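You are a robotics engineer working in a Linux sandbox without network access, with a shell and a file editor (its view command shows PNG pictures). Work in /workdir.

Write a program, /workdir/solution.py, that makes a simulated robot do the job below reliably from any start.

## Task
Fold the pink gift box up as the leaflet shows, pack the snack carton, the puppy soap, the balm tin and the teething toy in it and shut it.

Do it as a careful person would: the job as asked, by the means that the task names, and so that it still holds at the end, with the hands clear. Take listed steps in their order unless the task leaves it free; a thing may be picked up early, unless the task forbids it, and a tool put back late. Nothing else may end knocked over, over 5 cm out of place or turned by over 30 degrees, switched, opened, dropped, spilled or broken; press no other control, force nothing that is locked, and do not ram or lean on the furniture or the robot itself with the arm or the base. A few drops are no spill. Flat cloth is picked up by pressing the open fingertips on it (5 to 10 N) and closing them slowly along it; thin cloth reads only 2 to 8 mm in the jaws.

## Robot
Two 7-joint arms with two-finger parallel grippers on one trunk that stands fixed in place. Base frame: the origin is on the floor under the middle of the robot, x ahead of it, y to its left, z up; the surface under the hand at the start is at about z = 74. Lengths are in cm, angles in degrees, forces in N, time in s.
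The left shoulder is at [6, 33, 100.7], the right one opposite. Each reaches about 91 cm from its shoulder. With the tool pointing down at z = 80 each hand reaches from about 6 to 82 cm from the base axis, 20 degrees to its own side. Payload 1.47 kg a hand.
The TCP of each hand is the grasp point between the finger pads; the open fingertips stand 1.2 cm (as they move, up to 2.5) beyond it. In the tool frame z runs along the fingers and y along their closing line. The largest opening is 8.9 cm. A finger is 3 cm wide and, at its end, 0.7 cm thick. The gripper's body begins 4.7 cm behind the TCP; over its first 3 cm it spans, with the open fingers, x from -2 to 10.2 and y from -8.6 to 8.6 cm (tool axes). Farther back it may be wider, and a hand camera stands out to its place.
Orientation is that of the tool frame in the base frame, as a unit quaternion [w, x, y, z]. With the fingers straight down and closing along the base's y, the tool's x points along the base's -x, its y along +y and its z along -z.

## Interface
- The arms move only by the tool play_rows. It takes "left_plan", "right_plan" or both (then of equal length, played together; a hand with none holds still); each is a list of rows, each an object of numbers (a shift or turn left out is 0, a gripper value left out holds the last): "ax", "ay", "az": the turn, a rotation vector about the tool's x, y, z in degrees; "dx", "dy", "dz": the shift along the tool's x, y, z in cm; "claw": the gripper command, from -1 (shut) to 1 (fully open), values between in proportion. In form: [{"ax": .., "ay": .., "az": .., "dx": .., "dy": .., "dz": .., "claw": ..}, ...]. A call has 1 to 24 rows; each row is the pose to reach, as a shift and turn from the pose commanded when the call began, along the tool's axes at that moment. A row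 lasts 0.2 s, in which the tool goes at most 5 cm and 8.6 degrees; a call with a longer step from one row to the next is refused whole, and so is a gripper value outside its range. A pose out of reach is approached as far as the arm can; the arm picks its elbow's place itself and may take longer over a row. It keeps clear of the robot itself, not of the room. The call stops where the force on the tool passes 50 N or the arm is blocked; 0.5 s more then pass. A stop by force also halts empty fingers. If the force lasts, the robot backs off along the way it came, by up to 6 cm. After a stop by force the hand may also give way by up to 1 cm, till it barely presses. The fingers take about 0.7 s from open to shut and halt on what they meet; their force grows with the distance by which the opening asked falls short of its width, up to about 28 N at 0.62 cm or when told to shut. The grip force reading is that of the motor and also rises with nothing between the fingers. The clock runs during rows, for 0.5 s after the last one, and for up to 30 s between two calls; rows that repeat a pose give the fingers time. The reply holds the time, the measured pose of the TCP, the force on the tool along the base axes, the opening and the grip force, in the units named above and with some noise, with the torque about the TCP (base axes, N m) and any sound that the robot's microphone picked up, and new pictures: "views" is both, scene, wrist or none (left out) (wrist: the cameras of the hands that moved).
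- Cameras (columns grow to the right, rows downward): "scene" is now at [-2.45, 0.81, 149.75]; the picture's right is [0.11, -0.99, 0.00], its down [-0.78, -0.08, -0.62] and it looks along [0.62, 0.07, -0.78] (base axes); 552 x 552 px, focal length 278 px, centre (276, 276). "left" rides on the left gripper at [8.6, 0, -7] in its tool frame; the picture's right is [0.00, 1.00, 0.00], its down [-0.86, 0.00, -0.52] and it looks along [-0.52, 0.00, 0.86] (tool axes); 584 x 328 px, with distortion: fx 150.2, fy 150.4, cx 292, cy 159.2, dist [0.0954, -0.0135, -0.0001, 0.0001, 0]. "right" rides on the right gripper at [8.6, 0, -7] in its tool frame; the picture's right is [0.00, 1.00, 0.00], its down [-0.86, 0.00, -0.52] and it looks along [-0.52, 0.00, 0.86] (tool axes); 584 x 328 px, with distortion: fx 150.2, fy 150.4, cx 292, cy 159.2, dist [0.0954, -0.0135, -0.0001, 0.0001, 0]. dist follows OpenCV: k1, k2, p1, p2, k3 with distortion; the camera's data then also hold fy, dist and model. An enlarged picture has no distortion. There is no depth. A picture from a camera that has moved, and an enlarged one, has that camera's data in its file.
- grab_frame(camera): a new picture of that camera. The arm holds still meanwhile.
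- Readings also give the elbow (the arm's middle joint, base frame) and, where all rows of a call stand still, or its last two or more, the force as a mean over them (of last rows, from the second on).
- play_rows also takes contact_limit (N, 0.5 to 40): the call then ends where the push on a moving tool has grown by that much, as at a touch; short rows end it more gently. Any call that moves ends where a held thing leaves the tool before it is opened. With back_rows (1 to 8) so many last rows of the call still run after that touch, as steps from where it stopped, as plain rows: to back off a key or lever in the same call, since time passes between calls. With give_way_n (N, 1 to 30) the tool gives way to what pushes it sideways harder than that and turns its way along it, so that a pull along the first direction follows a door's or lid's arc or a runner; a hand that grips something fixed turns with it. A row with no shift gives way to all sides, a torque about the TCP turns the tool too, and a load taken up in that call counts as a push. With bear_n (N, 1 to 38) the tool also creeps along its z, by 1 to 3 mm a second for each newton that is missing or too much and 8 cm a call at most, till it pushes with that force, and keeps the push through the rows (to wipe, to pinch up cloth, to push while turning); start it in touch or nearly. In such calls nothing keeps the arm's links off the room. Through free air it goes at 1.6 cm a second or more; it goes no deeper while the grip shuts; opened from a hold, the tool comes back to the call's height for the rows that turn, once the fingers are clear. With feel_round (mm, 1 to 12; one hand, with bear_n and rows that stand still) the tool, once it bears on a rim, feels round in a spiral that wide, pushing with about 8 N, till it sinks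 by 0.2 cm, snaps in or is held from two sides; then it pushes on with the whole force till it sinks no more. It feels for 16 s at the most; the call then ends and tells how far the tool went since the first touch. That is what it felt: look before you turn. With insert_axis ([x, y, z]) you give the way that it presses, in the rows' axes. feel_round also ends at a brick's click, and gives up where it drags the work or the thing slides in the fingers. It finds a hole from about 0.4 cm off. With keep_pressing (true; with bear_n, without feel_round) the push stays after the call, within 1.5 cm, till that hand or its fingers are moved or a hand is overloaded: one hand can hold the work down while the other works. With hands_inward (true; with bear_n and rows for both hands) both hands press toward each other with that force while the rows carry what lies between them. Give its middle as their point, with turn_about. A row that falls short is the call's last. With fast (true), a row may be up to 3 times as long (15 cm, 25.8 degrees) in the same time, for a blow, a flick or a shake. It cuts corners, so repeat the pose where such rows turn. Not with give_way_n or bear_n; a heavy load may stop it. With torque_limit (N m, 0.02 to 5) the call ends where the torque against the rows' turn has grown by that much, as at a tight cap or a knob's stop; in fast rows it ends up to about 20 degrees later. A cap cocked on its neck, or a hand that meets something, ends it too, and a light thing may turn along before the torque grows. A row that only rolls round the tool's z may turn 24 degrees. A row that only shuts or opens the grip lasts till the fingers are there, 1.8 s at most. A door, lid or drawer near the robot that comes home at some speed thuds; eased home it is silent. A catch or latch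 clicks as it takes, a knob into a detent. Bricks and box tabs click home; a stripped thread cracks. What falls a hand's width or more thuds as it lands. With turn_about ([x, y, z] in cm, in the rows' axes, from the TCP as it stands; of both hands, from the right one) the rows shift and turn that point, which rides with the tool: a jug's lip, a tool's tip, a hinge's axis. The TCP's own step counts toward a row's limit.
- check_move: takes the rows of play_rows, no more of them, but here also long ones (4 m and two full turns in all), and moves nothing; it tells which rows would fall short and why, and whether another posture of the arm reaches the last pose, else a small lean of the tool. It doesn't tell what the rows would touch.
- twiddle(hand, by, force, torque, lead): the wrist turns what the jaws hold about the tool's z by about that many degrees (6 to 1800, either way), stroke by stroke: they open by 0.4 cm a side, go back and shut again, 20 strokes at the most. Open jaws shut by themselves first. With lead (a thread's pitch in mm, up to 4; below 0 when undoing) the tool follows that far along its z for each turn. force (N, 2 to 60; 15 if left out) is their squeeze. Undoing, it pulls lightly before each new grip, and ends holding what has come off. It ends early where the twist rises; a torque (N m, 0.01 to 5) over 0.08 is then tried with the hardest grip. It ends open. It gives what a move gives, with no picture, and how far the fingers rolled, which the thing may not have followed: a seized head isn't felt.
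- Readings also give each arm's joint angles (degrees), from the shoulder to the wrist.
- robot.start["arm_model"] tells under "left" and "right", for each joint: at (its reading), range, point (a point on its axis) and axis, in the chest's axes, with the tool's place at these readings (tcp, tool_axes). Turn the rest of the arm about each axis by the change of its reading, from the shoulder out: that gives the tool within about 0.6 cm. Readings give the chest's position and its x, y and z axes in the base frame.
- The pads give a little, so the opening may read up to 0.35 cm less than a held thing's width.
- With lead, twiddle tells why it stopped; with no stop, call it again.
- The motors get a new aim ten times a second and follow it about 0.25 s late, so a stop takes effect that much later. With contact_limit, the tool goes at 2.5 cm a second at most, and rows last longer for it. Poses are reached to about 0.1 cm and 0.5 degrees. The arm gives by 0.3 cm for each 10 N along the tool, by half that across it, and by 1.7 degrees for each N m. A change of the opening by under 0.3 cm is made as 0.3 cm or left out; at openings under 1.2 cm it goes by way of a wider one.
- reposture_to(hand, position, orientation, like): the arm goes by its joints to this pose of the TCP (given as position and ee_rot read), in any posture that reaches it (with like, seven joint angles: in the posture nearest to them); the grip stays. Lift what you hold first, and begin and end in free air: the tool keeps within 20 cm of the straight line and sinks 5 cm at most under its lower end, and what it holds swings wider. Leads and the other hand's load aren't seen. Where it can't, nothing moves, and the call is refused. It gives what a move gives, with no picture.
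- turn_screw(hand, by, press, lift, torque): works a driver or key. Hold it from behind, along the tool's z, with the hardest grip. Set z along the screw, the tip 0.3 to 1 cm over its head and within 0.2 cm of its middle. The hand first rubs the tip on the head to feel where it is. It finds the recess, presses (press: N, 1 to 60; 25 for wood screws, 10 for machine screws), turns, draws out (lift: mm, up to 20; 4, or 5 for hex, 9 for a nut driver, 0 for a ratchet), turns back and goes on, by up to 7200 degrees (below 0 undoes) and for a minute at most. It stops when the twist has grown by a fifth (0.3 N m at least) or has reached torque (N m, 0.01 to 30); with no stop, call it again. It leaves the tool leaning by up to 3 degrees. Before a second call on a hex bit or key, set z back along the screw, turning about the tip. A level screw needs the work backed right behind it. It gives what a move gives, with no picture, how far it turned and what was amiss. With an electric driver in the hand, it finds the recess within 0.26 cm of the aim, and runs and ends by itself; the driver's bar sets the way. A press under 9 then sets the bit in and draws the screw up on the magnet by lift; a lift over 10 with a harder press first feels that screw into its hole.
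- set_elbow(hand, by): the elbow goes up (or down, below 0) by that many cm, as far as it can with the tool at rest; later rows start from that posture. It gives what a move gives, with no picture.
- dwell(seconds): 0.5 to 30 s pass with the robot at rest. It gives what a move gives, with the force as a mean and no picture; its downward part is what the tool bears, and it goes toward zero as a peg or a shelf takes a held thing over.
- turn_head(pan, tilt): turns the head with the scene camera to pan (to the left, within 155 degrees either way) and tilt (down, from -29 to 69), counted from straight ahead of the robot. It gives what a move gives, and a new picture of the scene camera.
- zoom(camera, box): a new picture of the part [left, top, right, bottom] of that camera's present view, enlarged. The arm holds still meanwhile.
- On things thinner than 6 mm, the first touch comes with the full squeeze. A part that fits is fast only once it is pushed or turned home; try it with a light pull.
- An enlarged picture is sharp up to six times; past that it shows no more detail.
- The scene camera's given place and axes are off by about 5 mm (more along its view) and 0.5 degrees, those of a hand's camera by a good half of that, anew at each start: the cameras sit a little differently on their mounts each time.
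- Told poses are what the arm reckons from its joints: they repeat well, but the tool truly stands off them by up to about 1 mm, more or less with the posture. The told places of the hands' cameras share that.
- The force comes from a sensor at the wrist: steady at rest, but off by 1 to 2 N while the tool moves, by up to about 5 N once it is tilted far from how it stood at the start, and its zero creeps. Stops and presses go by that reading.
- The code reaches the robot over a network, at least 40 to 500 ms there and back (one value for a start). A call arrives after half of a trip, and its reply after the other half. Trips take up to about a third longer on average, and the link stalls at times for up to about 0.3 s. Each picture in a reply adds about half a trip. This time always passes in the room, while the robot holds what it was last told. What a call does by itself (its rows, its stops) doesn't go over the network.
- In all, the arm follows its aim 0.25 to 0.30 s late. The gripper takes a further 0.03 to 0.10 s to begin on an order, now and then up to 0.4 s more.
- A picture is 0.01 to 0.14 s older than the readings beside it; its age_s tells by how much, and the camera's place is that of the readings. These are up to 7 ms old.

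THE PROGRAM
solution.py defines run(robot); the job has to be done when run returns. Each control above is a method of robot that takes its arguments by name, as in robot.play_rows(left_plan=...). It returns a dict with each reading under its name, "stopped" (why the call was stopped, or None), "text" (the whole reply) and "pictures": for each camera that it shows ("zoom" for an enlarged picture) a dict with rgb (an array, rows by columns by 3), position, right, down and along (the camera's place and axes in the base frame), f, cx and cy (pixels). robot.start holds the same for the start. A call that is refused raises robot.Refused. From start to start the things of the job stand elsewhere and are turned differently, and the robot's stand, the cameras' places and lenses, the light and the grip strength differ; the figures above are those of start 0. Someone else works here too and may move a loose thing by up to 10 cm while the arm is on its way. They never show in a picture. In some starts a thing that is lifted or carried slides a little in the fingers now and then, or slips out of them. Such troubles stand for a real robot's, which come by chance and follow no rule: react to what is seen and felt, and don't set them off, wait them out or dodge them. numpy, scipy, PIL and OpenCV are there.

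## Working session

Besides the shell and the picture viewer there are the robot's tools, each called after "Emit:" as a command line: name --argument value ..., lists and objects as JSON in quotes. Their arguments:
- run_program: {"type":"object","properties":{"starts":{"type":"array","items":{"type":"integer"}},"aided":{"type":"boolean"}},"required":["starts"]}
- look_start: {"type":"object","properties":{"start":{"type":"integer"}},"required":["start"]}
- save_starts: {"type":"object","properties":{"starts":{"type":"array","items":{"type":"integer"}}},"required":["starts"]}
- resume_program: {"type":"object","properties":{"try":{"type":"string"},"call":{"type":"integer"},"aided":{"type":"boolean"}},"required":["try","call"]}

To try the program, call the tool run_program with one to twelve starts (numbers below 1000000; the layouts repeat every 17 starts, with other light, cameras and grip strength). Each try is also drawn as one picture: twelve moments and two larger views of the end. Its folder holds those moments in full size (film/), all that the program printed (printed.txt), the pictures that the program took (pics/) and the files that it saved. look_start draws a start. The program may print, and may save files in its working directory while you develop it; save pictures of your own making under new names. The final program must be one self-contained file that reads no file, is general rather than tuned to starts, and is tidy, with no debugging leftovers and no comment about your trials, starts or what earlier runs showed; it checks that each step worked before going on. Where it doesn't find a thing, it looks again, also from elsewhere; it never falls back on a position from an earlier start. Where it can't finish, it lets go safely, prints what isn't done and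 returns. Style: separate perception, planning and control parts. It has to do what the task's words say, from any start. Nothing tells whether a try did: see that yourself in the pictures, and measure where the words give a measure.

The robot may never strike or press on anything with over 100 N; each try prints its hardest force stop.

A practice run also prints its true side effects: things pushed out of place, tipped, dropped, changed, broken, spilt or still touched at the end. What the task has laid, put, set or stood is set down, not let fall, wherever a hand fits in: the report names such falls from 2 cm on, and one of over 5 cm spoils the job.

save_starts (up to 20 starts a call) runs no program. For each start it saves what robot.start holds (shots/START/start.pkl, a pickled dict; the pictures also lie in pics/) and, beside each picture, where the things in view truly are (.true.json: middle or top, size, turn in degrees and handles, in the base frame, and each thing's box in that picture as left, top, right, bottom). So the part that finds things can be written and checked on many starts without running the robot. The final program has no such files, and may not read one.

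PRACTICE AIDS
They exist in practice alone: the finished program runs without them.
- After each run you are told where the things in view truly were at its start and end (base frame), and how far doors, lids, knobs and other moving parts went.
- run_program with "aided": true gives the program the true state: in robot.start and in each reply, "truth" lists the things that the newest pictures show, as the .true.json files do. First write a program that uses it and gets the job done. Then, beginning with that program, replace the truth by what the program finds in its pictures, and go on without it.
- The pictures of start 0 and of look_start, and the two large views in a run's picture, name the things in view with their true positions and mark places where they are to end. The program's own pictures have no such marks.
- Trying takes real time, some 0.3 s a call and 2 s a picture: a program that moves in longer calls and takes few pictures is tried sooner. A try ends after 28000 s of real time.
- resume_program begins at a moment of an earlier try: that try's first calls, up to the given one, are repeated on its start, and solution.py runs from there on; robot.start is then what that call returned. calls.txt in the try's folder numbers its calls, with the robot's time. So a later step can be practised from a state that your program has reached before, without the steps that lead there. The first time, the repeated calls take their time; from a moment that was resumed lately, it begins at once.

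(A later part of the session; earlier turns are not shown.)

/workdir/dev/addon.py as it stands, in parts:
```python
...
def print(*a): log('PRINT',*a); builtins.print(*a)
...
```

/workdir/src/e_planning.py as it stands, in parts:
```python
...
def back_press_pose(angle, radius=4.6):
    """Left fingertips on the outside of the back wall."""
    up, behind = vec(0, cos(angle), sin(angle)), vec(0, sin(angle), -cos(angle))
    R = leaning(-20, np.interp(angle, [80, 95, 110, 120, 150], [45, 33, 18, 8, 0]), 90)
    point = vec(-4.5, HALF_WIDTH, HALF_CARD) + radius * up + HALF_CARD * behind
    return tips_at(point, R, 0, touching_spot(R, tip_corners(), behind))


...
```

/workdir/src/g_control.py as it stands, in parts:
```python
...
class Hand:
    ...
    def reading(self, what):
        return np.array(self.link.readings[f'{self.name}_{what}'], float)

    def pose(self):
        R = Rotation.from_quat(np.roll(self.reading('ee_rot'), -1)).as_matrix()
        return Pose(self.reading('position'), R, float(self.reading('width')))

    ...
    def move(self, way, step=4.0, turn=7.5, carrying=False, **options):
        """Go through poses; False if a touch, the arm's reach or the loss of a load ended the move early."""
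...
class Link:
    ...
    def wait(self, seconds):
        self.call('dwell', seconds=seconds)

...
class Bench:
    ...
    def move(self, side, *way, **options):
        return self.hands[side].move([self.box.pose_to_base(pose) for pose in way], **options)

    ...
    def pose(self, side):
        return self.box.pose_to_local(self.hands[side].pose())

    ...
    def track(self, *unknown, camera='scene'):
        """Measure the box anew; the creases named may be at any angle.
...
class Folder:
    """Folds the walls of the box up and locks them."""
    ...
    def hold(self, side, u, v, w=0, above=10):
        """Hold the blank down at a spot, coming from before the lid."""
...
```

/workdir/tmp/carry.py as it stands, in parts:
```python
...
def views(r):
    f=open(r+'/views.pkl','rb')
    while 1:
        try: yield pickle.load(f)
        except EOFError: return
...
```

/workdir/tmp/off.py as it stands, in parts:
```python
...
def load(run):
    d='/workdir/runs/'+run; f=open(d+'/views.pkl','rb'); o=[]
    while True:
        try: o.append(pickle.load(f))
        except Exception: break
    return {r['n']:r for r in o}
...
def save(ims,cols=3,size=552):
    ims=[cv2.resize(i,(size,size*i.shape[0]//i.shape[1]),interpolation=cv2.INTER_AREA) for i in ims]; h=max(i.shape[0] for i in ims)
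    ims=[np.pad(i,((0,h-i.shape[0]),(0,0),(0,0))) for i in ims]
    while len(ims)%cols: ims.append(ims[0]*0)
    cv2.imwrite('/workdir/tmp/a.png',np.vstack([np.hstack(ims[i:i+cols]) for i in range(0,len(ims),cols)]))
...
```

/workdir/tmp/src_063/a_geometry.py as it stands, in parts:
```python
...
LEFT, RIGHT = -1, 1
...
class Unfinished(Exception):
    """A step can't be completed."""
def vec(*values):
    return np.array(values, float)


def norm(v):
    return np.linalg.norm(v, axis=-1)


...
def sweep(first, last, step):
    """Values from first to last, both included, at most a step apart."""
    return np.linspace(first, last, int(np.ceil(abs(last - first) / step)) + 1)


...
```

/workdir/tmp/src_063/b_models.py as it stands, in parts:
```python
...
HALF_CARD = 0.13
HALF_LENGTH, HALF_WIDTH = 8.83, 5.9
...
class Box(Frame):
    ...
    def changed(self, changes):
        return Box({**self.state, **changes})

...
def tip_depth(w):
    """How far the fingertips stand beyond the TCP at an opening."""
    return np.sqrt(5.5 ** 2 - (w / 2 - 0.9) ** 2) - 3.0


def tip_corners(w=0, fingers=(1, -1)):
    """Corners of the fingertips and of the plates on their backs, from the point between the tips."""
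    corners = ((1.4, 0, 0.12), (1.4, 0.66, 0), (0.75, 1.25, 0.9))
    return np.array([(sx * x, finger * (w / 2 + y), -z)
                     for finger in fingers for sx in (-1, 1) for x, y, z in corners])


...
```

```bash
cd /workdir; cat > tmp/row.py <<'E'
import sys
from PIL import Image, ImageDraw
W=int(sys.argv[1]); cols=int(sys.argv[2]); fs=sys.argv[3:]
rows=(len(fs)+cols-1)//cols
S=Image.new('RGB',(W*cols,W*rows))
for i,f in enumerate(fs):
    im=Image.open(f).convert('RGB'); im.thumbnail((W,W)); ImageDraw.Draw(im).text((3,3),f[5:],fill=(0,0,255))
    S.paste(im,(W*(i%cols),W*(i//cols)))
S.save('tmp/s.png')
E
P=runs/064_start5002/pics; python3 tmp/row.py 400 4 $P/070_zoom.png $P/081_zoom.png $P/086_zoom.png runs/064_start5002/film/08_115s.png runs/063_start205/pics/117_zoom.png runs/063_start205/pics/120_zoom.png runs/063_start210/pics/104_zoom.png runs/063_start210/pics/107_zoom.png; cat dev/addon.py dev/x1.py; ls dev; cat tmp/lg tmp/sm
```

```text
# ---------------- dev add-on
import inspect, pickle, builtins, traceback, time
np.set_printoptions(precision=2, suppress=True, linewidth=200)
_LOG=open('log.txt','w'); _CL=open('detail.txt','w'); _PK=open('views.pkl','wb')
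def log(*a): s=' '.join(map(str,a)); builtins.print(s,file=_LOG,flush=True); builtins.print('#',s,file=_CL,flush=True)
class D: n=0; T={}; A={}; bench=None; view=None; CLOSE=False
_NM={'front wall':'front','back wall':'back','lid':'lid','tuck flap':'flap'}
for s_ in('right','left'):
    for a_,b_ in(('front ear',)*2,('back ear',)*2,('outer wall','outer'),('wall top','top'),('inner wall','inner'),('lid wing','wing')): _NM[s_+' '+a_]=s_+' '+b_
def short(n): return n if ' ' not in n else n[0].upper()+''.join(w[0] for w in n.split()[1:])
def caller():
    f=inspect.currentframe(); o=[]
    while f:
        if type(f.f_locals.get('self')).__name__ in('Bench','Folder','Packer','Closer') and f.f_code.co_name not in('move','shift','run','<lambda>','_track','roll','<genexpr>'): o.append(f.f_code.co_name)
        f=f.f_back
    return '.'.join(o[::-1])
_call0=Link.call
def _call(self,control,**k):
    try: r=_call0(self,control,**k)
    except self.robot.Refused as e: D.n+=1; log(D.n,caller(),'REFUSED',str(e)[:200]); raise
    D.n+=1; ch=[]
    if control=='zoom': D.pic=r['pictures']['zoom']
    for t in r.get('truth') or []:
        o=D.T.get(t['name']); D.T[t['name']]=t
        if 'now' in t:
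            n=_NM[t['name'][14:]]
            if abs(t['now']-D.A.get(n,0))>1.4: ch.append('%s=%.0f'%(short(n),t['now'])); D.A[n]=t['now']
        elif o and 'centre' in t and (norm(vec(*o['centre'])-t['centre'])>.11 or o.get('tilt')!=t.get('tilt')): ch.append('%s(%s,%s,%s y%d t%s)'%(t['name'].split()[-1],*t['centre'],t['yaw'],t.get('tilt')))
    skip=('stops so far','t:','left_','right_','chest','head pan','left joints allow','right joints allow')
    ex=' | '.join(l for l in r['text'].split('\n') if l and not l.startswith(skip)) if control!='zoom' else ''
    ex=ex.replace("the force on the tool changed by as much as was asked; the commanded pose now lies on the row's line, as far along as the tool got",'TOUCH').replace('; the commanded pose is now the measured one','')
    h='left' if 'left_plan' in k else 'right' if 'right_plan' in k else k.get('hand')
    if control!='zoom': builtins.print(D.n,caller(),*([h[0].upper(),'F%.0f,%.0f,%.0f'%tuple(r[h+'_ft_force']),'w%.2f'%r[h+'_width']] if h else [control]),*ch,*(['|'+','.join('%d'%q for q in r[h+'_joint angles'])] if h else []),file=_CL,flush=True)
    if ex: log(D.n,caller(),ex[:150])
    return r
Link.call=_call
_move0=Hand.move
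def _move(self,way,*a,**k):
    way=list(way); goal=interpolate(self.aim,way,4,7.5)[-1]; ok=_move0(self,way,*a,**k); e=norm(self.pose().p-goal.p); er=norm(to_turn(self.pose().R.T@goal.R))
    if ok and 'bear_n' not in k and (e>1.2 or er>5): log(D.n,caller(),self.name,'SHORT %.1f cm %.0f deg'%(e,er),self.reading('joint angles').round())
    return ok
Hand.move=_move
_look0=Link.look
def _look(self,name,*a,**k):
    v=D.view=_look0(self,name,*a,**k); b=D.bench
    pickle.dump(dict(pic={**D.pic,'rgb':cv2.imencode('.jpg',D.pic['rgb'],[cv2.IMWRITE_JPEG_QUALITY,96,cv2.IMWRITE_JPEG_SAMPLING_FACTOR,cv2.IMWRITE_JPEG_SAMPLING_FACTOR_444])[1]},n=D.n,who=caller(),name=name,hull=v.hull,cams={n:dict(c.__dict__) for n,c in self.cameras.items()},state=b and b.box and b.box.state,edge=b and b.edge and b.edge.place(),work=b and b.work and b.work.place(),truth=dict(D.T),hands={s:tuple(h.pose()) for s,h in self.hands.items()}),_PK); _PK.flush()
    return v
Link.look=_look
def boxerr(box):
    t=D.T.get('pink gift box')
    return 'e(%.2f %.2f %.1f)'%(*(box.origin[:2]-t['centre'][:2]),wrap(box.yaw-t['yaw'])) if t else ''
_track0=Bench.track
def _track(self,*u,**k):
    b=_track0(self,*u,**k); w=self.work or b; tr={_NM[n[14:]]:t['now'] for n,t in D.T.items() if 'now' in t}
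    an=['%s=%.0f%s'%(short(n),b[n],'/%.0f'%tr[n] if n in tr else '') for n in BLANK.names[1:] if n in u or (n in tr and abs(tr[n]-b[n])>5 and n in b.loose_creases())]
    if D.CLOSE and u and 'ear' in u[0]:
        v=D.view; self.link.look('scene',b.outlines()[BLANK.names.index(u[0])],7); D.view=v
    log(D.n,caller(),'%.1f %.1f %.1f'%(*w.to_local(b.origin)[:2],wrap(b.yaw-w.yaw)),boxerr(b),'%.2f'%_ag0(b,D.view),*an)
    return b
Bench.track=_track
_init0=Bench.__init__
def _init(self,*a): _init0(self,*a); D.bench=self
Bench.__init__=_init
_ag0=agreement
def agreement(box,view):
    a=_ag0(box,view)
    if a<.8: log(D.n,caller(),'NOFIT',view.camera.name,'%.2f'%a,boxerr(box))
    return a
_survey0=Bench.survey
def _survey(self):
    _survey0(self); log('edge %.1f %.1f work'%(self.edge.origin[0],self.edge.yaw),self.work.origin[:2],boxerr(self.box))
    cv2.imwrite('clutter.png',np.clip(self.clutter.distances*40,0,255).astype(np.uint8)[::-1,::-1])
Bench.survey=_survey
def print(*a): log('PRINT',*a); builtins.print(*a)
def guarded(f):
    def run(robot):
        try: f(robot)
        except Exception: log(traceback.format_exc()[-900:])
        log('END calls',D.n,'t',D.bench and D.bench.link.readings['t'])
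    return run
_fg0=find_good
def find_good(good,view,*a):
    g=_fg0(good,view,*a); t=D.T.get(good.name)
    log(D.n,caller(),good.name.split()[1],*([g.on,D.bench.box.to_local(g.frame.origin)[:2]]+(['e',g.frame.origin[:2]-t['centre'][:2],'%.0f'%wrap(g.frame.yaw-t['yaw'],180)] if t else []) if g else ['NOT FOUND']))
    return g
_holds0=Packer.holds
def _holds(self): builtins.print('   grip',self.hand.reading('gripper_force'),self.hand.pose().w,file=_CL); return _holds0(self)
Packer.holds=_holds
run=guarded(run)
addon.py
e01.py
e02.py
e03.py
e04.py
e05.py
e06.py
e07.py
e08.py
e09.py
e10.py
e11.py
e12.py
lib0.py
mk.sh
model.py
plan.py
st.py
state.py
x1.py
x2.py
x3.py
x4.py
x5.py
#!/bin/bash
# lg run [from-line-pattern]
grep -v -e "left the tool" -e '^  ' -e '^$' /workdir/runs/$1/log.txt | cut -c1-${CUT:-140} | sed 's/slide_blank/sb/; s/stopped in row/row/; s/ (the readings are from after the stop)//'
#!/bin/bash
# sm NNN : short summary of each start of a run (only the unusual lines)
for d in /workdir/runs/$1_*; do echo "== $(basename $d)"; python3 - $d <<'P'
import sys,re,collections
seen=collections.Counter()
for l in open(sys.argv[1]+'/log.txt'):
    l=l.rstrip(); w=l.split()
    if not w or l.startswith('  '): continue
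    who=w[1] if len(w)>1 else ''
    if 'left the tool' in l and not who.startswith('pack'): continue
    if 'NOFIT' in l or 'NOT FOUND' in l or 'out of reach' in l:
        k=l.split()[1]+l.split()[2]; seen[k]+=1
        if seen[k]>1: continue
    if 'TOUCH' in l and (who.endswith('touch_side_edge') or who=='pack.lay'): continue
    m=re.search(r'SHORT ([\d.]+) cm (\d+)',l)
    if m and float(m[1])<2.6 and int(m[2])<6: continue
    if 'heard: click, click' in l and 'lock' in who: continue
    m=re.search(r'e\((\S+) (\S+) (\S+)\) (\S+)(.*)',l) or re.search(r'\d -?\d+\.\d -?\d+\.\d ()()() (\d\.\d\d)(.*)',l)
    if m and 'NOFIT' not in l:
        bad=m[1] and seen['cal'] and (max(abs(float(m[1])),abs(float(m[2])))>.25 or abs(float(m[3]))>1.1)
        if who.startswith('start_back'): seen['cal']=1
        if not bad:
            if who in('set_back_wall','set_front_wall','fold_ear','straighten_back_wall','fold_wing','fold_flap','shut_lid','start_back_wall','lock_side'): print(' '.join(x.split('/')[0] for x in m[5].split()[-1:]),end=' ')
            elif who.startswith('realign.fetch.pinch'): print('REALIGN',*w[2:5],end=' ')
            continue
    m=re.search(r' e \[ *(\S+) +(\S+) *\]',l)
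    if m and max(abs(float(m[1])),abs(float(m[2])))<(.35 if 'approach' in who else .9): continue
    if not m and re.search(r'(board|box) \[',l): continue
    print('\n'+l[:130].replace('stopped in ','').replace(', approached as far as the arm can',''),end=' ')
print()
P
done | grep -v '^$'
```

View /workdir/tmp/s.png

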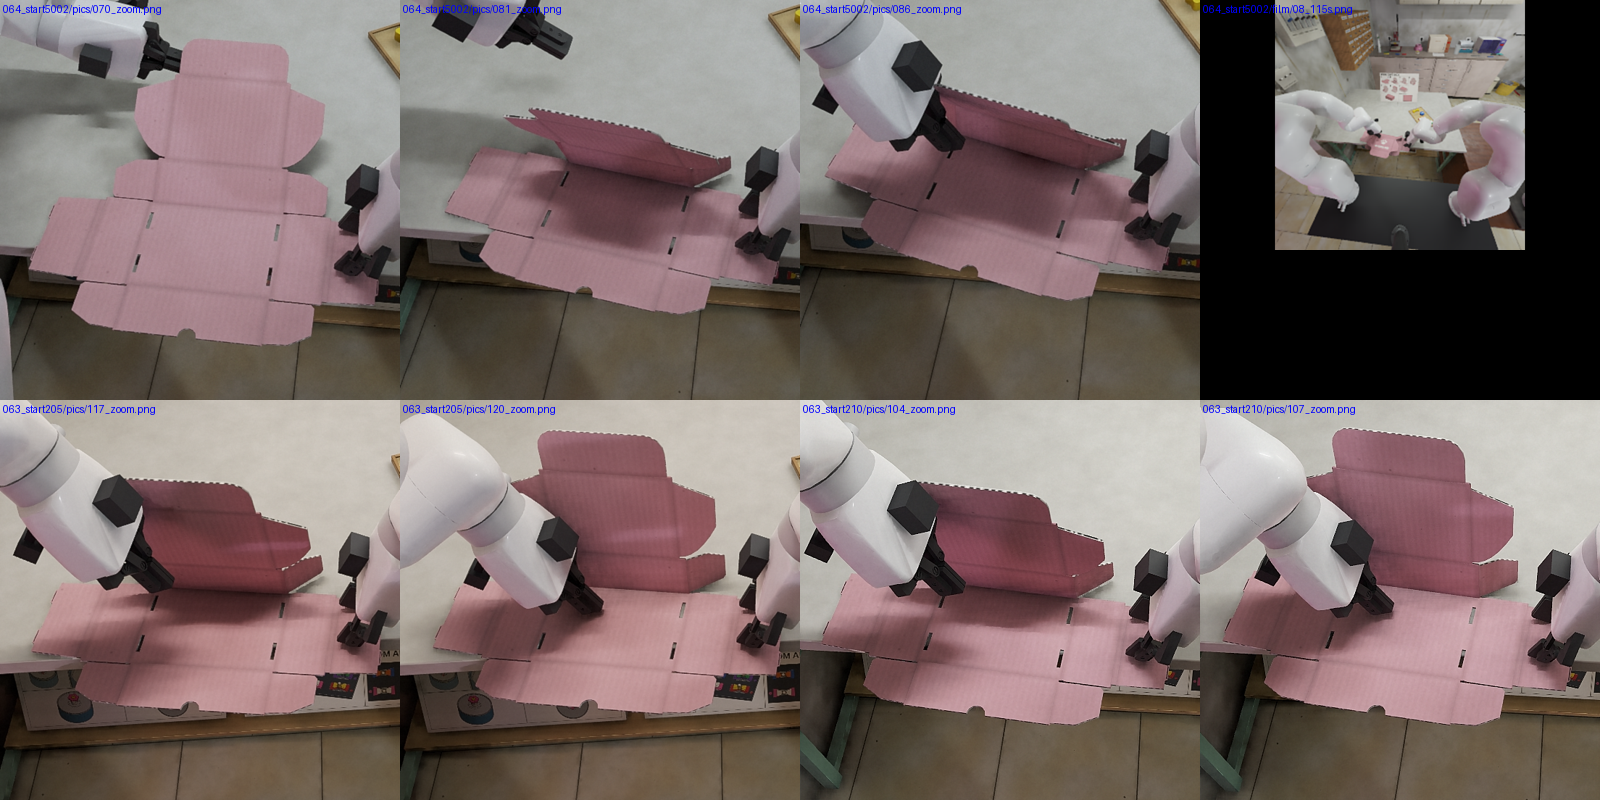

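```bash
cd /workdir; head -30 dev/x5.py; cat > tmp/bk.py <<'E'
import sys,glob,pickle,numpy as np
sys.path.insert(0,'/workdir')
import solution as S
sys.modules['__main__'].Pose=S.Pose
out=[]
for f in sorted(glob.glob('runs/0[56]*/views.pkl')):
    p=open(f,'rb'); vs=[]
    try:
        while len(vs)<60: vs.append(pickle.load(p))
    except Exception as e: pass
    for i,v in enumerate(vs[:-1]):
        if v['who']=='set_back_wall' and vs[i+1]['who'].startswith('hold'):
            t=v['truth']; st=vs[i+1]['state']
            g=lambda n: t.get('pink gift box '+n,{}).get('now',np.nan)
            out.append('%s %.0f/%.0f+%.0f/%.0f'%(f.split('/')[1].replace('_start','/'),st['back'],g('back wall'),st['lid'],g('lid')))
print('; '.join(out))
E
python3 tmp/bk.py; sed -n 126,262p solution.py; sed -n 278,311p solution.py; sed -n 1519,1529p solution.py; sed -n 585,610p solution.py
```

```text
@guarded
def run(robot):
    b=resume(robot); p=Packer(b); p.waiting.pop(0); p.run(); Closer(b).run()

# ======================================================================================================
# Models: the box, the goods, the hands and the arms
# ======================================================================================================

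HALF_CARD = 0.13
HALF_LENGTH, HALF_WIDTH = 8.83, 5.9
WALL, WALL_TOP, LID_LENGTH = 5.82, 0.66, 11.43
EAR_HINGE, WING_HINGE = 8.48, 7.75
SIDE_PARTS = ('outer', 'top', 'inner')

Panel = namedtuple('Panel', 'parent hinge axis outline')


def cut_blank():
    """The panels of the flat blank, parents first; a positive fold angle lifts a panel."""
    def both_halves(half):
        return half + [(-u, v) for u, v in half[::-1]]

    panels = {
        'floor': Panel(None, None, None, both_halves([(8.83, -5.9), (8.83, 5.9)])),
        'front': Panel('floor', -5.9 * Y, -X, both_halves(
            [(0.4, -10.6), (0.9, -11.0), (1.1, -11.65), (8.48, -11.65), (8.48, -5.9)])),
        'back': Panel('floor', 5.9 * Y, X, both_halves([(8.48, 5.9), (8.48, 11.73)])),
        'lid': Panel('back', 11.73 * Y, X, both_halves([(7.75, 11.73), (7.75, 23.16)])),
        'flap': Panel('lid', 23.16 * Y, X, both_halves(
            [(7.25, 23.16), (7.25, 26.0), (6.95, 27.15), (6.1, 28.0), (4.95, 28.3)])),
    }
    ear = [(8.48, 6.05), (13.7, 6.1), (14, 6.45), (14, 9.85), (11.5, 11.25), (8.48, 11.45)]
    right_half = (
        ('front ear', 'front', [(u, -v) for u, v in ear[::-1]]),
        ('back ear', 'back', ear),
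        ('outer', 'floor', [(8.83, -6), (14.65, -6), (14.65, 6), (8.83, 6)]),
        ('top', '{} outer', [(14.65, -5.65), (15.31, -5.62), (15.31, 5.62), (14.65, 5.65)]),
        ('inner', '{} top', [(15.31, -5.62), (20.9, -5.3), (20.9, 5.3), (15.31, 5.62)]),
        ('wing', 'lid', [(7.75, 12), (8.9, 12.15), (9.9, 12.8), (11.2, 14.4), (12.6, 16.8),
                         (12.6, 20.75), (7.75, 22.35)]),
    )
    for side, (name, parent, outline) in itertools.product(HAND, right_half):
        panels[f'{HAND[side]} {name}'] = Panel(parent.format(HAND[side]), side * outline[0][0] * X,
                                               -side * Y, [(side * u, v) for u, v in outline[::side]])
    return panels


class Blank:
    """The blank's panels, a map of them, and points along their edges."""

    CELL, REACH = 0.04, 30

    def __init__(self):
        self.panels = cut_blank()
        self.names = list(self.panels)
        self.map = np.zeros([round(2 * self.REACH / self.CELL)] * 2, np.uint8)
        edges = []
        for index, panel in enumerate(self.panels.values()):
            corners = np.array(panel.outline, float)
            cv2.fillPoly(self.map, [self._cells(corners)], index + 1)
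            for a, b in zip(corners, np.roll(corners, -1, axis=0)):
                count, (du, dv) = int(norm(b - a) / 0.4), unit(b - a)
                edges += [(*(a + (b - a) * (i + 0.5) / count), 0, dv, -du, 0, index) for i in range(count)]
        edges = np.array(edges)
        self.points, self.normals, self.owners = edges[:, :3], edges[:, 3:6], edges[:, 6].astype(int)
        parents = np.array([self.names.index(p.parent or 'floor') for p in self.panels.values()] + [-1])
        beyond = self.panel_at(self.points + 0.1 * self.normals)
        self.is_cut = (parents[self.owners] != beyond) & (parents[beyond] != self.owners)
        self.rim = self.points[beyond < 0]

    def _cells(self, points):
        cells = np.round((points[:, :2] + self.REACH) / self.CELL)
        return np.clip(cells, 0, len(self.map) - 1).astype(np.int32)

    def panel_at(self, points):
        """Index of the panel at each point of the flat blank, or -1."""
        cells = self._cells(points)
        return self.map[cells[:, 1], cells[:, 0]].astype(int) - 1

    def carried_by(self, name):
        """Indices of a panel and of all that hang on it."""
        children = [child for child, panel in self.panels.items() if panel.parent == name]
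        return [self.names.index(name)] + [i for child in children for i in self.carried_by(child)]


BLANK = Blank()


class Box(Frame):
    """The box: its place and the angle of each crease."""

    def __init__(self, state):
        super().__init__(state['x'], state['y'], state['yaw'])
        self.state = {**dict.fromkeys(BLANK.names[1:], 0.0), **state}
        frames = {'floor': (self.R, self.origin + HALF_CARD * Z)}
        for name in BLANK.names[1:]:
            panel = BLANK.panels[name]
            R, offset = frames[panel.parent]
            folded = R @ rot(panel.axis, self[name])
            frames[name] = (folded, offset + (R - folded) @ panel.hinge)
        self.panel_R, self.panel_offset = map(np.array, zip(*frames.values()))

    def __getitem__(self, name):
        return self.state[name]

    def changed(self, changes):
        return Box({**self.state, **changes})

    def loose_creases(self):
        """The creases that may spring: those of panels off the table, but for the sides."""
        lifted = {i for name in ('front', 'back') if abs(self[name]) > 2 for i in BLANK.carried_by(name)}
        return [BLANK.names[i] for i in sorted(lifted)]

    def turn(self, directions, owners):
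        return np.einsum('nij,nj->ni', self.panel_R[owners], directions)

    def carry(self, points, owners):
        """Where points of the flat blank are now."""
        return self.turn(points, owners) + self.panel_offset[owners]

    def outlines(self):
        return [np.array(panel.outline) @ R[:, :2].T + offset
                for panel, R, offset in zip(BLANK.panels.values(), self.panel_R, self.panel_offset)]

    def depth(self, eye, rays):
        """How far each ray goes till it meets card."""
        nearest = np.full(len(rays), np.inf)
        for index, (R, offset) in enumerate(zip(self.panel_R, self.panel_offset)):
            start, along = (eye - offset) @ R, rays @ R
            length = (np.sign(start[2]) * HALF_CARD - start[2]) / (along[:, 2] + 1e-9)
            hit = (length > 0) & (BLANK.panel_at(start + along * length[:, None]) == index)
            nearest[hit] = np.minimum(nearest, length)[hit]
        return nearest


# Goods are prisms over convex parts. Their colour is a range of hues and a least vividness, in the shade
# and in the light; a labelled one also has white parts, and parts of a pale hue where the light glares.
Good = namedtuple('Good', 'name parts height hues vividness labelled pale_hue')
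Sighting = namedtuple('Sighting', 'good merit frame on')
SURFACES = {'table': TABLE, 'board': TABLE + 0.8, 'box': TABLE + 2 * HALF_CARD}

OPEN = 8.9
HAND_CAMERA = Pose(vec(8.6, 0, -7), np.column_stack([Y, vec(-0.855, 0, -0.519), vec(-0.519, 0, 0.855)]))


def tip_depth(w):
    """How far the fingertips stand beyond the TCP at an opening."""
    return np.sqrt(5.5 ** 2 - (w / 2 - 0.9) ** 2) - 3.0


def tip_corners(w=0, fingers=(1, -1)):
    """Corners of the fingertips and of the plates on their backs, from the point between the tips."""
    corners = ((1.4, 0, 0.12), (1.4, 0.66, 0), (0.75, 1.25, 0.9))
    return np.array([(sx * x, finger * (w / 2 + y), -z)
                     for finger in fingers for sx in (-1, 1) for x, y, z in corners])


def chain(a, b, radius):
    """A row of balls (x, y, z, radius); a hull is a list of balls that together cover something."""
    return [(*(a + (b - a) * t), radius) for t in sweep(0, 1, 0.6 * radius / norm(b - a))]


def hand_hull(pose):
    def on_hand(*point):
        return pose.p + pose.R @ vec(*point)

    balls = [(*on_hand(0, 0, -9), 6), (*on_hand(-4.4, 0, -10), 3.2)]
    balls += chain(on_hand(9, 0, -8.3), on_hand(3.5, 0, -12.5), 2.5)
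    for finger in (1, -1):
        root = on_hand(0, finger * (pose.w / 2 + 0.8), -2)
        balls += chain(on_hand(0, finger * (pose.w / 2 + 0.3), 1.4), root, 2.1)
        balls += chain(root, on_hand(0, finger * (pose.w / 2 + 4), -5.5), 2.1)
    return balls


    def straighten_back_wall(self):
        """Folding its ears pushes the back wall outward; push it upright again."""
        bench = self.bench
        bench.travel(LEFT, self.lid_end(74, 10))
        bench.move(LEFT, self.lid_end(74))
        bench.move(LEFT, self.lid_end(85), self.lid_end(96), step=0.8)
        bench.move(LEFT, self.lid_end(76), self.lid_end(76, 12), step=2)
        return bench.track('back')['back'] > 85

    def touch_side_edge(self, side, v):
        """Bring the back of a finger to the free edge of a side, where that juts over the table."""
def agreement(box, view):
    """The share of the box's edges that a view bears out."""
    found, count = Edges(box, view).support(0.3)
    return found / max(count, 60)


def scan_crease(box, view, name):
    """The box with that angle of one crease which the picture bears out best."""
    def merit(angle):
        found, count = Edges(box.changed({name: angle}), view).support(0.25)
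        return found - (0.8 if name == 'lid' else 0.4) * count - 0.06 * abs(angle - box[name])

    angles = np.arange(0, 106, 1.5) if name in ('front', 'back', 'lid') else np.arange(-40, 111, 3.0)
    return box.changed({name: max(angles, key=merit)})


def measure_box(box, view, unknown):
    """Fit the box near where it was, with no guess for the angles of the unknown creases."""
    if unknown:
        moved = {i for name in unknown for i in BLANK.carried_by(name)}
        box = fit_box(box, [view], [i for i in range(len(BLANK.names)) if i not in moved])
    for name in unknown:
        box = scan_crease(box, view, name)
    return fit_box(box, [view])
```

```bash
cd /workdir; ls runs/0[56]*/views.pkl | wc -l; for d in runs/05[6-9]* runs/06[012]*; do echo -n "${d#runs/0}: " | sed 's/_start/\//'; grep -E '^[0-9]+ set_back_wall ' $d/detail.txt | grep -oE '(back|lid|flap)=-?[0-9]+' | sed 's/back=/b/;s/lid=/l/;s/flap=/f/' | tr '\n' ' '; echo; done; grep -E -A22 '^[0-9]+ set_back_wall ' runs/062_start84/detail.txt | head -32 | cut -c1-150
```

```text
50
56/34: l8 b128 l1 b142 b150 l2 b126 
56/35: l8 b129 l1 b143 b153 b127 
56/36: l8 b124 b129 l1 b143 b152 l2 b126 
56/40: l8 b124 b129 l1 b142 b151 l2 b126 
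56/42: l8 b128 l1 b143 b152 l2 b127 
56/43: l8 b124 b129 l1 b142 b151 l3 b126 
56/44: l8 b124 b127 l1 b142 b150 l3 b126 
56/49: l8 b124 b128 l1 b142 b150 l2 b126 
56/56: l8 b124 b127 l1 b142 b150 l2 b126 
56/63: l8 b124 b126 l1 b142 b149 l3 b126 
57/56: 
58/56: 
59/37: l8 b124 b128 l1 b142 b150 l2 b126 
59/38: l8 b129 l1 b143 b152 l2 b126 
59/45: l8 b128 l1 b143 b152 l2 b126 
59/47: l8 b127 l1 b142 b150 l2 b127 
59/48: l8 b124 b128 l1 b142 b151 l2 b126 
59/50: l8 b124 b126 l1 b142 b148 l3 b126 
59/52: l8 b124 b125 l1 b141 b148 l3 b126 
59/58: l8 b124 b128 l1 b142 b151 l2 b126 
59/60: l8 b124 b126 l1 b143 b152 l2 b126 
59/66: l8 b124 b127 l1 b142 b150 l3 b126 
60/58: 
61/58: l8 b124 b127 l1 b142 b152 l2 b126 
61/67: l8 b128 l1 b143 b153 b127 
61/68: l8 b124 b127 l1 b142 b148 l3 b126 
61/69: l8 b124 b128 l1 b142 b152 l2 b126 
61/73: l8 b124 b128 l1 b142 b151 l2 b126 
61/74: l8 b132 l1 b145 b157 b128 
61/76: l8 b124 b128 l1 b142 b153 l2 b126 
61/77: l8 b124 b128 l1 b143 b152 b126 
62/50: l8 b124 b125 l1 b142 b149 l3 b126 
62/67: l8 b128 l1 b142 b152 l2 b126 
62/74: l8 b124 b128 l1 b142 b151 l2 b127 
62/84: l8 b130 l1 b143 b156 b127 
59 set_back_wall L F1,0,0 w0.00 lid=8 |-3,-20,-16,149,29,66,-35
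60 set_back_wall L F1,0,3 w0.00 back=130 lid=1 |1,10,-4,134,28,46,-26
61 set_back_wall L F4,-1,22 w0.00 back=143 Lbe=-12 Rbe=-12 |0,6,-3,142,35,37,-33
# 61 set_back_wall left SHORT 1.2 cm 1 deg [  1.   7.  -3. 142.  36.  37. -34.]
62 set_back_wall dwell Lbe=-57 back=156 Rbe=-57
63 set_back_wall L F0,0,0 w0.00 Rbe=-30 back=127 |0,-15,-5,145,20,60,-18
64 set_back_wall L F1,1,0 w0.00 Lbe=-30 |-4,20,-17,107,52,85,-43
# 65 set_back_wall -0.0 -0.3 -1.3 e(-0.09 0.03 -0.1) 0.99 back=95/127
66  L F1,0,-0 w0.00 back=94 |-14,31,-22,91,50,98,-49
67 park.travel L F0,0,0 w0.00 |-2,-7,-33,135,9,60,17
68 hold.press.hover.travel L F0,0,0 w0.00 |7,-15,-13,150,27,50,64
# 69 hold.press.hover -0.0 -0.3 -1.3 e(-0.09 0.05 -0.1) 1.00
70 hold.press.ease L F-0,0,0 w0.00 back=79 |9,9,-12,143,46,38,46
71 hold.press L F-6,-1,30 w0.00 box(41.8,25.0,74.1 y-92 t0) |9,9,-12,143,47,38,45
# 72 hold.press -0.0 -0.2 -1.5 e(-0.13 0.04 0.7) 1.00
73 park R F-0,-0,0 w4.92 |54,16,-9,125,45,28,97
# 73 park stopped in row 3 (right hand): the held thing left the tool
74 park R F-0,0,-0 w4.92 |55,9,-12,123,36,35,106
75 park.travel R F0,0,0 w0.00 |53,-6,-12,139,15,38,91
76 set_front_wall.travel R F0,0,-0 w0.00 |86,23,-11,120,-67,30,131
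77 set_front_wall R F0,0,-0 w0.00 |87,33,-13,117,-76,26,143
78 set_front_wall R F-0,0,-0 w0.00 |85,38,-14,113,-80,23,147
79 set_front_wall R F-3,-1,0 w0.00 box(42.0,25.0,74.1 y-91 t0) front=92 |72,27,-8,116,-60,20,117
80 set_front_wall R F-8,-7,15 w0.00 Rfe=-30 front=148 Lfe=-30 |67,33,-8,112,-57,15,113
# 80 set_front_wall right SHORT 1.2 cm 1 deg [ 67.  33.  -8. 112. -58.  15. 113.]
81 set_front_wall dwell Rfe=-47 front=152 Lfe=-47
82 set_front_wall R F0,0,-0 w0.00 Rfe=-25 front=90 Lfe=-25 |80,28,-12,117,-70,23,131
83 set_front_wall R F-0,0,-0 w0.00 |80,19,-8,120,-61,29,122
84 set_front_wall.park R F0,0,-0 w0.00 |80,18,-7,120,-60,30,120
```

```bash
cd /workdir; cat > dev/x6.py <<'E'

def felt_angle(bench):
    p=bench.pose(LEFT); c=p.p+(tip_corners()+tip_depth(0)*Z)@p.R.T-vec(0,HALF_WIDTH,HALF_CARD)
    return max(np.degrees(np.arctan2(c[:,2],c[:,1]))+np.degrees(HALF_CARD/norm(c[:,1:])))
def _sbw(self, overfold=160):
    bench = self.bench
    self.hold(RIGHT, 18.5, 1.3, w=5, above=4)
    down_the_lid = [back_press_pose(128, radius) for radius in (17, 12, 8, 4.6)]
    bench.move(LEFT, *map(self.lid_end, sweep(bench.box['back'] - 8, 130, 5)))
    bench.move(LEFT, *down_the_lid, step=1.5)
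    def rep(): log('P',bench.link.readings['t'],'felt %.1f'%felt_angle(bench),'true',D.T['pink gift box back wall']['now'],bench.pose(LEFT).p,self.hands[LEFT].reading('ft_force'),D.T['pink gift box']['centre'])
    rep()
    bench.move(LEFT, *map(back_press_pose, sweep(130, overfold, 3))); rep()
    for t in (1,2,3,4,5): self.wait(t); rep()
    bench.move(LEFT, *map(back_press_pose, sweep(overfold - 5, 130, 5)), *down_the_lid[::-1], step=1.5)
    bench.move(LEFT, *map(self.lid_end, sweep(128, 72, 5)))
    bench.box = bench.box.changed({'back': 90, 'left back ear': -18, 'right back ear': -18})
    bench.track('back'); log({k:round(bench.box[k],1) for k in ('back','lid','flap','left wing')})
    raise Unfinished('test')
Folder.set_back_wall=_sbw
E
./mk x1 x6
```

```text
2027 solution.py
```

Emit:
run_program --starts '[5002,205,220]' --aided true

```text
start 5002: the program ran to its end; ended at 155 s after 72 calls; force stops 0; side effects: none; picture: runs/065_start5002/film.png
truly, at the start (base frame, cm): pink gift box middle [55.9, 20.7, 74.1], turned -109.0 degrees; snack carton middle [70.8, -14.6, 75.8], turned 117.0 degrees; pink gift box inside top [56.2, 20.5, 74.3], turned -109.0 degrees; puppy soap middle [66.5, -21.1, 75.7], turned 124.0 degrees; balm tin middle [78.7, -14.7, 75.7], turned 120.0 degrees; teething toy middle [82.5, -8.3, 75.7], turned 125.0 degrees; pink gift box right front ear middle [44.1, 12.9, 74.1], turned to -0.0 degrees (shut 90.0, open 0.0); pink gift box front wall middle [47.6, 23.5, 74.1], turned to 0.0 degrees (shut 90.0, open 0.0); pink gift box right outer wall middle [52.1, 9.5, 74.1], turned to -0.0 degrees (shut 90.0, open 0.0); pink gift box right wall top middle [51.0, 6.5, 74.1], turned to 0.0 degrees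 (shut 90.0, open 0.0); pink gift box right inner wall middle [50.0, 3.4, 74.1], turned to 0.0 degrees (shut 90.0, open 0.0); pink gift box left front ear middle [51.2, 34.0, 74.1], turned to -0.0 degrees (shut 90.0, open 0.0); pink gift box right back ear middle [60.5, 7.4, 74.1], turned to 0.0 degrees (shut 90.0, open 0.0); pink gift box back wall middle [64.2, 17.8, 74.1], turned to -0.0 degrees (shut 90.0, open 0.0); pink gift box left outer wall middle [59.6, 31.8, 74.1], turned to -0.0 degrees (shut 90.0, open 0.0); pink gift box left wall top middle [60.7, 34.8, 74.1], turned to 0.0 degrees (shut 90.0, open 0.0)
truly, at the end (base frame, cm): pink gift box middle [41.4, 17.4, 74.1], turned -91.0 degrees; snack carton middle [70.8, -14.6, 75.8], turned 117.0 degrees; pink gift box inside top [41.8, 17.3, 74.3], turned -91.0 degrees; puppy soap middle [66.5, -21.1, 75.7], turned 124.0 degrees; balm tin middle [78.7, -14.7, 75.7], turned 120.0 degrees; teething toy middle [82.5, -8.3, 75.7], turned 125.0 degrees; pink gift box left lid wing middle [47.4, 27.1, 85.8], turned to 0.0 degrees (shut 90.0, open 0.0); pink gift box tuck flap middle [47.2, 17.3, 94.0], turned to 1.3 degrees (shut 90.0, open 0.0); pink gift box right lid wing middle [47.3, 7.5, 85.8], turned to 0.0 degrees (shut 90.0, open 0.0); pink gift box lid middle [47.3, 17.3, 85.7], turned to 1.4 degrees (shut 90.0, open 0.0); pink gift box left back ear middle [48.2, 28.3, 76.9], turned to -16.4 degrees (shut 90.0, open 0.0); pink gift box right back ear middle [48.0, 6.3, 76.9], turned to -16.4 degrees (shut 90.0, open 0.0); pink gift box right inner wall middle [41.2, -0.8, 74.2], turned to 0.3 degrees (shut 90.0, open 0.0); pink gift box right wall top middle [41.2, 2.4, 74.2], turned to -0.3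 degrees (shut 90.0, open 0.0); pink gift box right outer wall middle [41.3, 5.6, 74.2], turned to 0.0 degrees (shut 90.0, open 0.0); pink gift box back wall middle [47.3, 17.3, 77.1], turned to 89.0 degrees (shut 90.0, open 0.0)
truly, parts that move: pink gift box right front ear turns from 90 (shut) to 0 (open) degrees: -0 at the start, -0 to -0 on the way, 0 at the end; pink gift box front wall turns from 90 (shut) to 0 (open) degrees: 0 at the start, -0.1 to 0 on the way, -0.1 at the end; pink gift box right outer wall turns from 90 (shut) to 0 (open) degrees: -0 at the start, -0 to -0 on the way, 0 at the end; pink gift box right wall top turns from 90 (shut) to 0 (open) degrees: 0 at the start, -0.4 to 0 on the way, -0.3 at the end; pink gift box right inner wall turns from 90 (shut) to 0 (open) degrees: 0 at the start, 0 to 0.4 on the way, 0.3 at the end; pink gift box left front ear turns from 90 (shut) to 0 (open) degrees: -0 at the start, -0 to -0 on the way, 0 at the end; pink gift box right back ear turns from 90 (shut) to 0 (open) degrees: 0 at the start, -33.8 to 0 on the way, -16.4 at the end; pink gift box back wall turns from 90 (shut) to 0 (open) degrees: -0 at the start, -0.8 to 149.5 on the way, 89 at the end
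Not done: fold the box up, pack the goods, shut the box (test).

start 205: the program ran to its end; ended at 205 s after 97 calls; force stops 0; side effects: none; picture: runs/065_start205/film.png
truly, at the start (base frame, cm): pink gift box middle [65.4, 27.5, 74.1], turned 42.0 degrees; snack carton middle [74.3, -18.3, 75.8], turned -79.0 degrees; pink gift box inside top [65.1, 27.8, 74.3], turned 42.0 degrees; puppy soap middle [80.2, -13.2, 75.7], turned -72.0 degrees; balm tin middle [66.7, -16.2, 75.7], turned -76.0 degrees; teething toy middle [61.5, -21.3, 75.7], turned -71.0 degrees; pink gift box back wall middle [59.5, 34.1, 74.1], turned to -0.0 degrees (shut 90.0, open 0.0); pink gift box left back ear middle [51.3, 26.6, 74.1], turned to 0.0 degrees (shut 90.0, open 0.0); pink gift box lid middle [53.8, 40.6, 74.1], turned to -0.0 degrees (shut 90.0, open 0.0); pink gift box left lid wing middle [46.4, 34.1, 74.1], turned to 0.0 degrees (shut 90.0, open 0.0); pink gift box left outer wall middle [56.6, 19.7, 74.1], turned to -0.0 degrees (shut 90.0, open 0.0); pink gift box left wall top middle [54.2, 17.6, 74.1], turned to 0.0 degrees (shut 90.0, open 0.0); pink gift box right back ear middle [67.9, 41.4, 74.1], turned to 0.0 degrees (shut 90.0, open 0.0); pink gift box right lid wing middle [61.1, 47.2, 74.1], turned to 0.0 degrees (shut 90.0, open 0.0); pink gift box left inner wall middle [51.8, 15.4, 74.1], turned to 0.0 degrees (shut 90.0, open 0.0); pink gift box tuck flap middle [48.3, 46.7, 74.1], turned to 0.0 degrees (shut 90.0, open 0.0)
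truly, at the end (base frame, cm): pink gift box middle [51.9, 17.9, 74.1], turned -93.0 degrees; snack carton middle [74.3, -18.3, 75.8], turned -79.0 degrees; pink gift box inside top [52.3, 17.9, 74.3], turned -93.0 degrees; puppy soap middle [80.2, -13.2, 75.7], turned -72.0 degrees; balm tin middle [66.7, -16.2, 75.7], turned -76.0 degrees; teething toy middle [61.5, -21.3, 75.7], turned -71.0 degrees; pink gift box left lid wing middle [57.9, 27.5, 85.8], turned to 0.1 degrees (shut 90.0, open 0.0); pink gift box tuck flap middle [57.0, 17.7, 93.9], turned to 1.2 degrees (shut 90.0, open 0.0); pink gift box right lid wing middle [57.0, 7.9, 85.8], turned to 0.1 degrees (shut 90.0, open 0.0); pink gift box lid middle [57.4, 17.7, 85.7], turned to 1.5 degrees (shut 90.0, open 0.0); pink gift box left back ear middle [59.3, 28.5, 76.9], turned to -23.3 degrees (shut 90.0, open 0.0); pink gift box right back ear middle [58.3, 6.7, 76.9], turned to -23.3 degrees (shut 90.0, open 0.0); pink gift box right inner wall middle [51.1, -0.2, 74.2], turned to 0.2 degrees (shut 90.0, open 0.0); pink gift box right wall top middle [51.2, 3.0, 74.2], turned to -0.3 degrees (shut 90.0, open 0.0); pink gift box right outer wall middle [51.4, 6.2, 74.2], turned to 0.0 degrees (shut 90.0, open 0.0); pink gift box back wall middle [57.8, 17.7, 77.1], turned to 91.2 degrees (shut 90.0, open 0.0)
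truly, parts that move: pink gift box back wall turns from 90 (shut) to 0 (open) degrees: -0 at the start, -0.9 to 152.7 on the way, 91.2 at the end; pink gift box left back ear turns from 90 (shut) to 0 (open) degrees: 0 at the start, -46.1 to 0.1 on the way, -23.3 at the end; pink gift box lid turns from 90 (shut) to 0 (open) degrees: -0 at the start, -0 to 7.9 on the way, 1.5 at the end; pink gift box left lid wing turns from 90 (shut) to 0 (open) degrees: 0 at the start, 0 to 0.1 on the way, 0.1 at the end; pink gift box left outer wall turns from 90 (shut) to 0 (open) degrees: -0 at the start, -0 to -0 on the way, 0 at the end; pink gift box left wall top turns from 90 (shut) to 0 (open) degrees: 0 at the start, 0 to 0 on the way, -0 at the end; pink gift box right back ear turns from 90 (shut) to 0 (open) degrees: 0 at the start, -46.1 to 0 on the way, -23.3 at the end; pink gift box right lid wing turns from 90 (shut) to 0 (open) degrees: 0 at the start, 0 to 0.1 on the way, 0.1 at the end
Not done: fold the box up, pack the goods, shut the box (test).

start 220: the program ran to its end; ended at 170 s after 76 calls; force stops 0; side effects: none; picture: runs/065_start220/film.png
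truly, at the start (base frame, cm): pink gift box middle [58.9, 27.9, 74.1], turned -104.0 degrees; snack carton middle [58.5, -15.0, 75.8], turned -108.0 degrees; pink gift box inside top [59.3, 27.8, 74.3], turned -104.0 degrees; puppy soap middle [66.1, -13.4, 75.7], turned -101.0 degrees; balm tin middle [52.9, -9.4, 75.7], turned -105.0 degrees; teething toy middle [45.8, -11.3, 75.7], turned -100.0 degrees; gift goods board middle [55.9, -12.8, 74.6], turned -105.0 degrees; pink gift box right front ear middle [47.8, 19.2, 74.1], turned to -0.0 degrees (shut 90.0, open 0.0); pink gift box right inner wall middle [54.6, 10.3, 74.1], turned to 0.0 degrees (shut 90.0, open 0.0); pink gift box front wall middle [50.3, 30.0, 74.1], turned to 0.0 degrees (shut 90.0, open 0.0); pink gift box right outer wall middle [56.1, 16.5, 74.1], turned to -0.0 degrees (shut 90.0, open 0.0); pink gift box right wall top middle [55.3, 13.3, 74.1], turned to 0.0 degrees (shut 90.0, open 0.0); pink gift box right back ear middle [64.7, 15.1, 74.1], turned to 0.0 degrees (shut 90.0, open 0.0); pink gift box left front ear middle [53.1, 40.7, 74.1], turned to -0.0 degrees (shut 90.0, open 0.0); pink gift box back wall middle [67.4, 25.8, 74.1], turned to -0.0 degrees (shut 90.0, open 0.0); pink gift box left outer wall middle [61.6, 39.3, 74.1], turned to -0.0 degrees (shut 90.0, open 0.0)
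truly, at the end (base frame, cm): pink gift box middle [41.8, 24.4, 74.1], turned -91.0 degrees; snack carton middle [58.5, -15.0, 75.8], turned -108.0 degrees; pink gift box inside top [42.2, 24.4, 74.3], turned -91.0 degrees; puppy soap middle [66.1, -13.4, 75.7], turned -101.0 degrees; balm tin middle [52.9, -9.4, 75.7], turned -105.0 degrees; teething toy middle [45.8, -11.3, 75.7], turned -100.0 degrees; pink gift box left lid wing middle [47.5, 34.1, 85.8], turned to 0.0 degrees (shut 90.0, open 0.0); pink gift box tuck flap middle [46.9, 24.3, 93.9], turned to 1.3 degrees (shut 90.0, open 0.0); pink gift box right lid wing middle [47.1, 14.4, 85.8], turned to 0.0 degrees (shut 90.0, open 0.0); pink gift box lid middle [47.3, 24.3, 85.7], turned to 1.4 degrees (shut 90.0, open 0.0); pink gift box left back ear middle [48.9, 35.1, 76.9], turned to -23.8 degrees (shut 90.0, open 0.0); pink gift box right back ear middle [48.4, 13.4, 76.9], turned to -23.8 degrees (shut 90.0, open 0.0); pink gift box right inner wall middle [41.3, 6.2, 74.2], turned to 0.2 degrees (shut 90.0, open 0.0); pink gift box right wall top middle [41.4, 9.4, 74.2], turned to -0.2 degrees (shut 90.0, open 0.0); pink gift box right outer wall middle [41.5, 12.7, 74.2], turned to 0.0 degrees (shut 90.0, open 0.0); pink gift box back wall middle [47.6, 24.3, 77.1], turned to 91.1 degrees (shut 90.0, open 0.0)
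truly, parts that move: pink gift box right front ear turns from 90 (shut) to 0 (open) degrees: -0 at the start, -0 to -0 on the way, 0 at the end; pink gift box right inner wall turns from 90 (shut) to 0 (open) degrees: 0 at the start, 0 to 0.4 on the way, 0.2 at the end; pink gift box front wall turns from 90 (shut) to 0 (open) degrees: 0 at the start, -0.1 to 0 on the way, -0.1 at the end; pink gift box right outer wall turns from 90 (shut) to 0 (open) degrees: -0 at the start, -0 to -0 on the way, 0 at the end; pink gift box right wall top turns from 90 (shut) to 0 (open) degrees: 0 at the start, -0.4 to 0 on the way, -0.2 at the end; pink gift box right back ear turns from 90 (shut) to 0 (open) degrees: 0 at the start, -46.3 to 0 on the way, -23.8 at the end; pink gift box left front ear turns from 90 (shut) to 0 (open) degrees: -0 at the start, -0 to -0 on the way, 0 at the end; pink gift box back wall turns from 90 (shut) to 0 (open) degrees: -0 at the start, -0.5 to 152.6 on the way, 91.1 at the end
Not done: fold the box up, pack the goods, shut the box (test).
```

```bash
cd /workdir; for d in runs/065*; do echo $d; grep -E -A3 '^P ' $d/log.txt | cut -c1-150; done
```

```text
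runs/065_start205
P 162.8 felt 129.1 true 129.2 [-4.74  4.75  6.13] [ 0.  -0.3  1.7] [52.2, 18.3, 74.2]
82 _sbw left SHORT 1.2 cm 1 deg [-17.  24.  23. 120.  19.  37. -14.]
P 165.8 felt 144.6 true 142.5 [-4.7   3.63  5.4 ] [ 3.2 -1.4 18.6] [52.1, 18.3, 74.1]
P 167.6 felt 148.3 true 146.1 [-4.73  3.48  5.15] [ 2.1 -1.  15.6] [52.1, 18.3, 74.1]
P 170.3 felt 150.8 true 148.5 [-4.74  3.36  4.99] [ 1.7 -0.7 13.4] [52.1, 18.3, 74.1]
P 174.1 felt 151.4 true 149.4 [-4.73  3.37  4.93] [ 1.4 -0.6 12.5] [52.1, 18.3, 74.1]
P 178.8 felt 153.0 true 151.0 [-4.74  3.29  4.83] [ 1.8 -0.6 10.2] [52.1, 18.3, 74.1]
P 184.6 felt 154.4 true 152.7 [-4.71  3.25  4.72] [ 1.5 -0.4  8.8] [52.1, 18.3, 74.2]
90 _sbw -0.5 0.1 -2.5 e(-0.01 0.20 0.5) 0.99 back=91/127
{'back': np.float64(91.2), 'lid': np.float64(1.1), 'flap': np.float64(3.2), 'left wing': np.float64(0.4)}
95 let_go stopped in row 2 (right hand): the held thing left the tool
runs/065_start220
P 126.4 felt 126.9 true 128.0 [-4.68  4.86  6.28] [0.4 0.  3. ] [42.0, 24.8, 74.2]
61 _sbw left SHORT 1.3 cm 1 deg [ -2.   7.   0. 141.  34.  37. -33.]
P 129.5 felt 143.8 true 142.5 [-4.75  3.65  5.46] [ 2.5 -1.9 20.9] [41.9, 24.9, 74.1]
P 131.4 felt 147.8 true 146.4 [-4.74  3.47  5.2 ] [ 2.3 -1.3 16.3] [41.9, 24.9, 74.1]
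P 134.3 felt 150.5 true 148.6 [-4.73  3.36  5.01] [ 2.  -0.9 14. ] [41.9, 24.9, 74.1]
P 138.1 felt 151.3 true 149.7 [-4.75  3.32  4.96] [ 1.9 -0.6 12.5] [41.9, 24.9, 74.1]
P 143.0 felt 153.0 true 151.3 [-4.73  3.26  4.84] [ 1.6 -0.4 10.5] [41.9, 24.9, 74.1]
P 148.9 felt 154.4 true 152.6 [-4.71  3.22  4.74] [ 1.4 -0.3  8.9] [41.9, 24.9, 74.2]
69 _sbw 0.6 -0.2 -1.4 e(-0.06 0.02 -0.4) 1.00 back=92/126
{'back': np.float64(91.9), 'lid': np.float64(0.4), 'flap': np.float64(3.4), 'left wing': np.float64(0.3)}
74 let_go stopped in row 2 (right hand): the held thing left the tool
runs/065_start5002
P 113.9 felt 126.2 true 126.6 [-4.57  4.86  6.37] [1.1 0.  2.8] [41.5, 17.6, 74.2]
57 _sbw left SHORT 1.3 cm 1 deg [  2.   7.   6. 143.  38.  32. -24.]
P 116.9 felt 143.9 true 142.1 [-4.65  3.68  5.43] [ 4.5 -1.7 17.6] [41.5, 17.6, 74.1]
P 118.7 felt 147.5 true 145.6 [-4.64  3.53  5.19] [ 3.7 -1.4 14.4] [41.5, 17.6, 74.1]
P 121.5 felt 149.6 true 147.7 [-4.66  3.42  5.06] [ 3.1 -0.1 12.2] [41.5, 17.6, 74.1]
P 125.2 felt 150.3 true 148.3 [-4.66  3.39  5.01] [ 2.9 -0.2 11.6] [41.5, 17.6, 74.1]
P 130.0 felt 150.7 true 148.8 [-4.65  3.4   4.97] [ 3.  -0.1 11. ] [41.5, 17.6, 74.1]
P 135.8 felt 151.5 true 149.5 [-4.64  3.37  4.92] [ 2.8  0.  10.3] [41.5, 17.6, 74.1]
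65 _sbw 0.2 -0.6 -0.4 e(-0.01 0.08 -0.4) 1.00 back=89/126
{'back': np.float64(89.0), 'lid': np.float64(1.3), 'flap': np.float64(2.6), 'left wing': np.float64(0.0)}
70 let_go stopped in row 2 (right hand): the held thing left the tool
```

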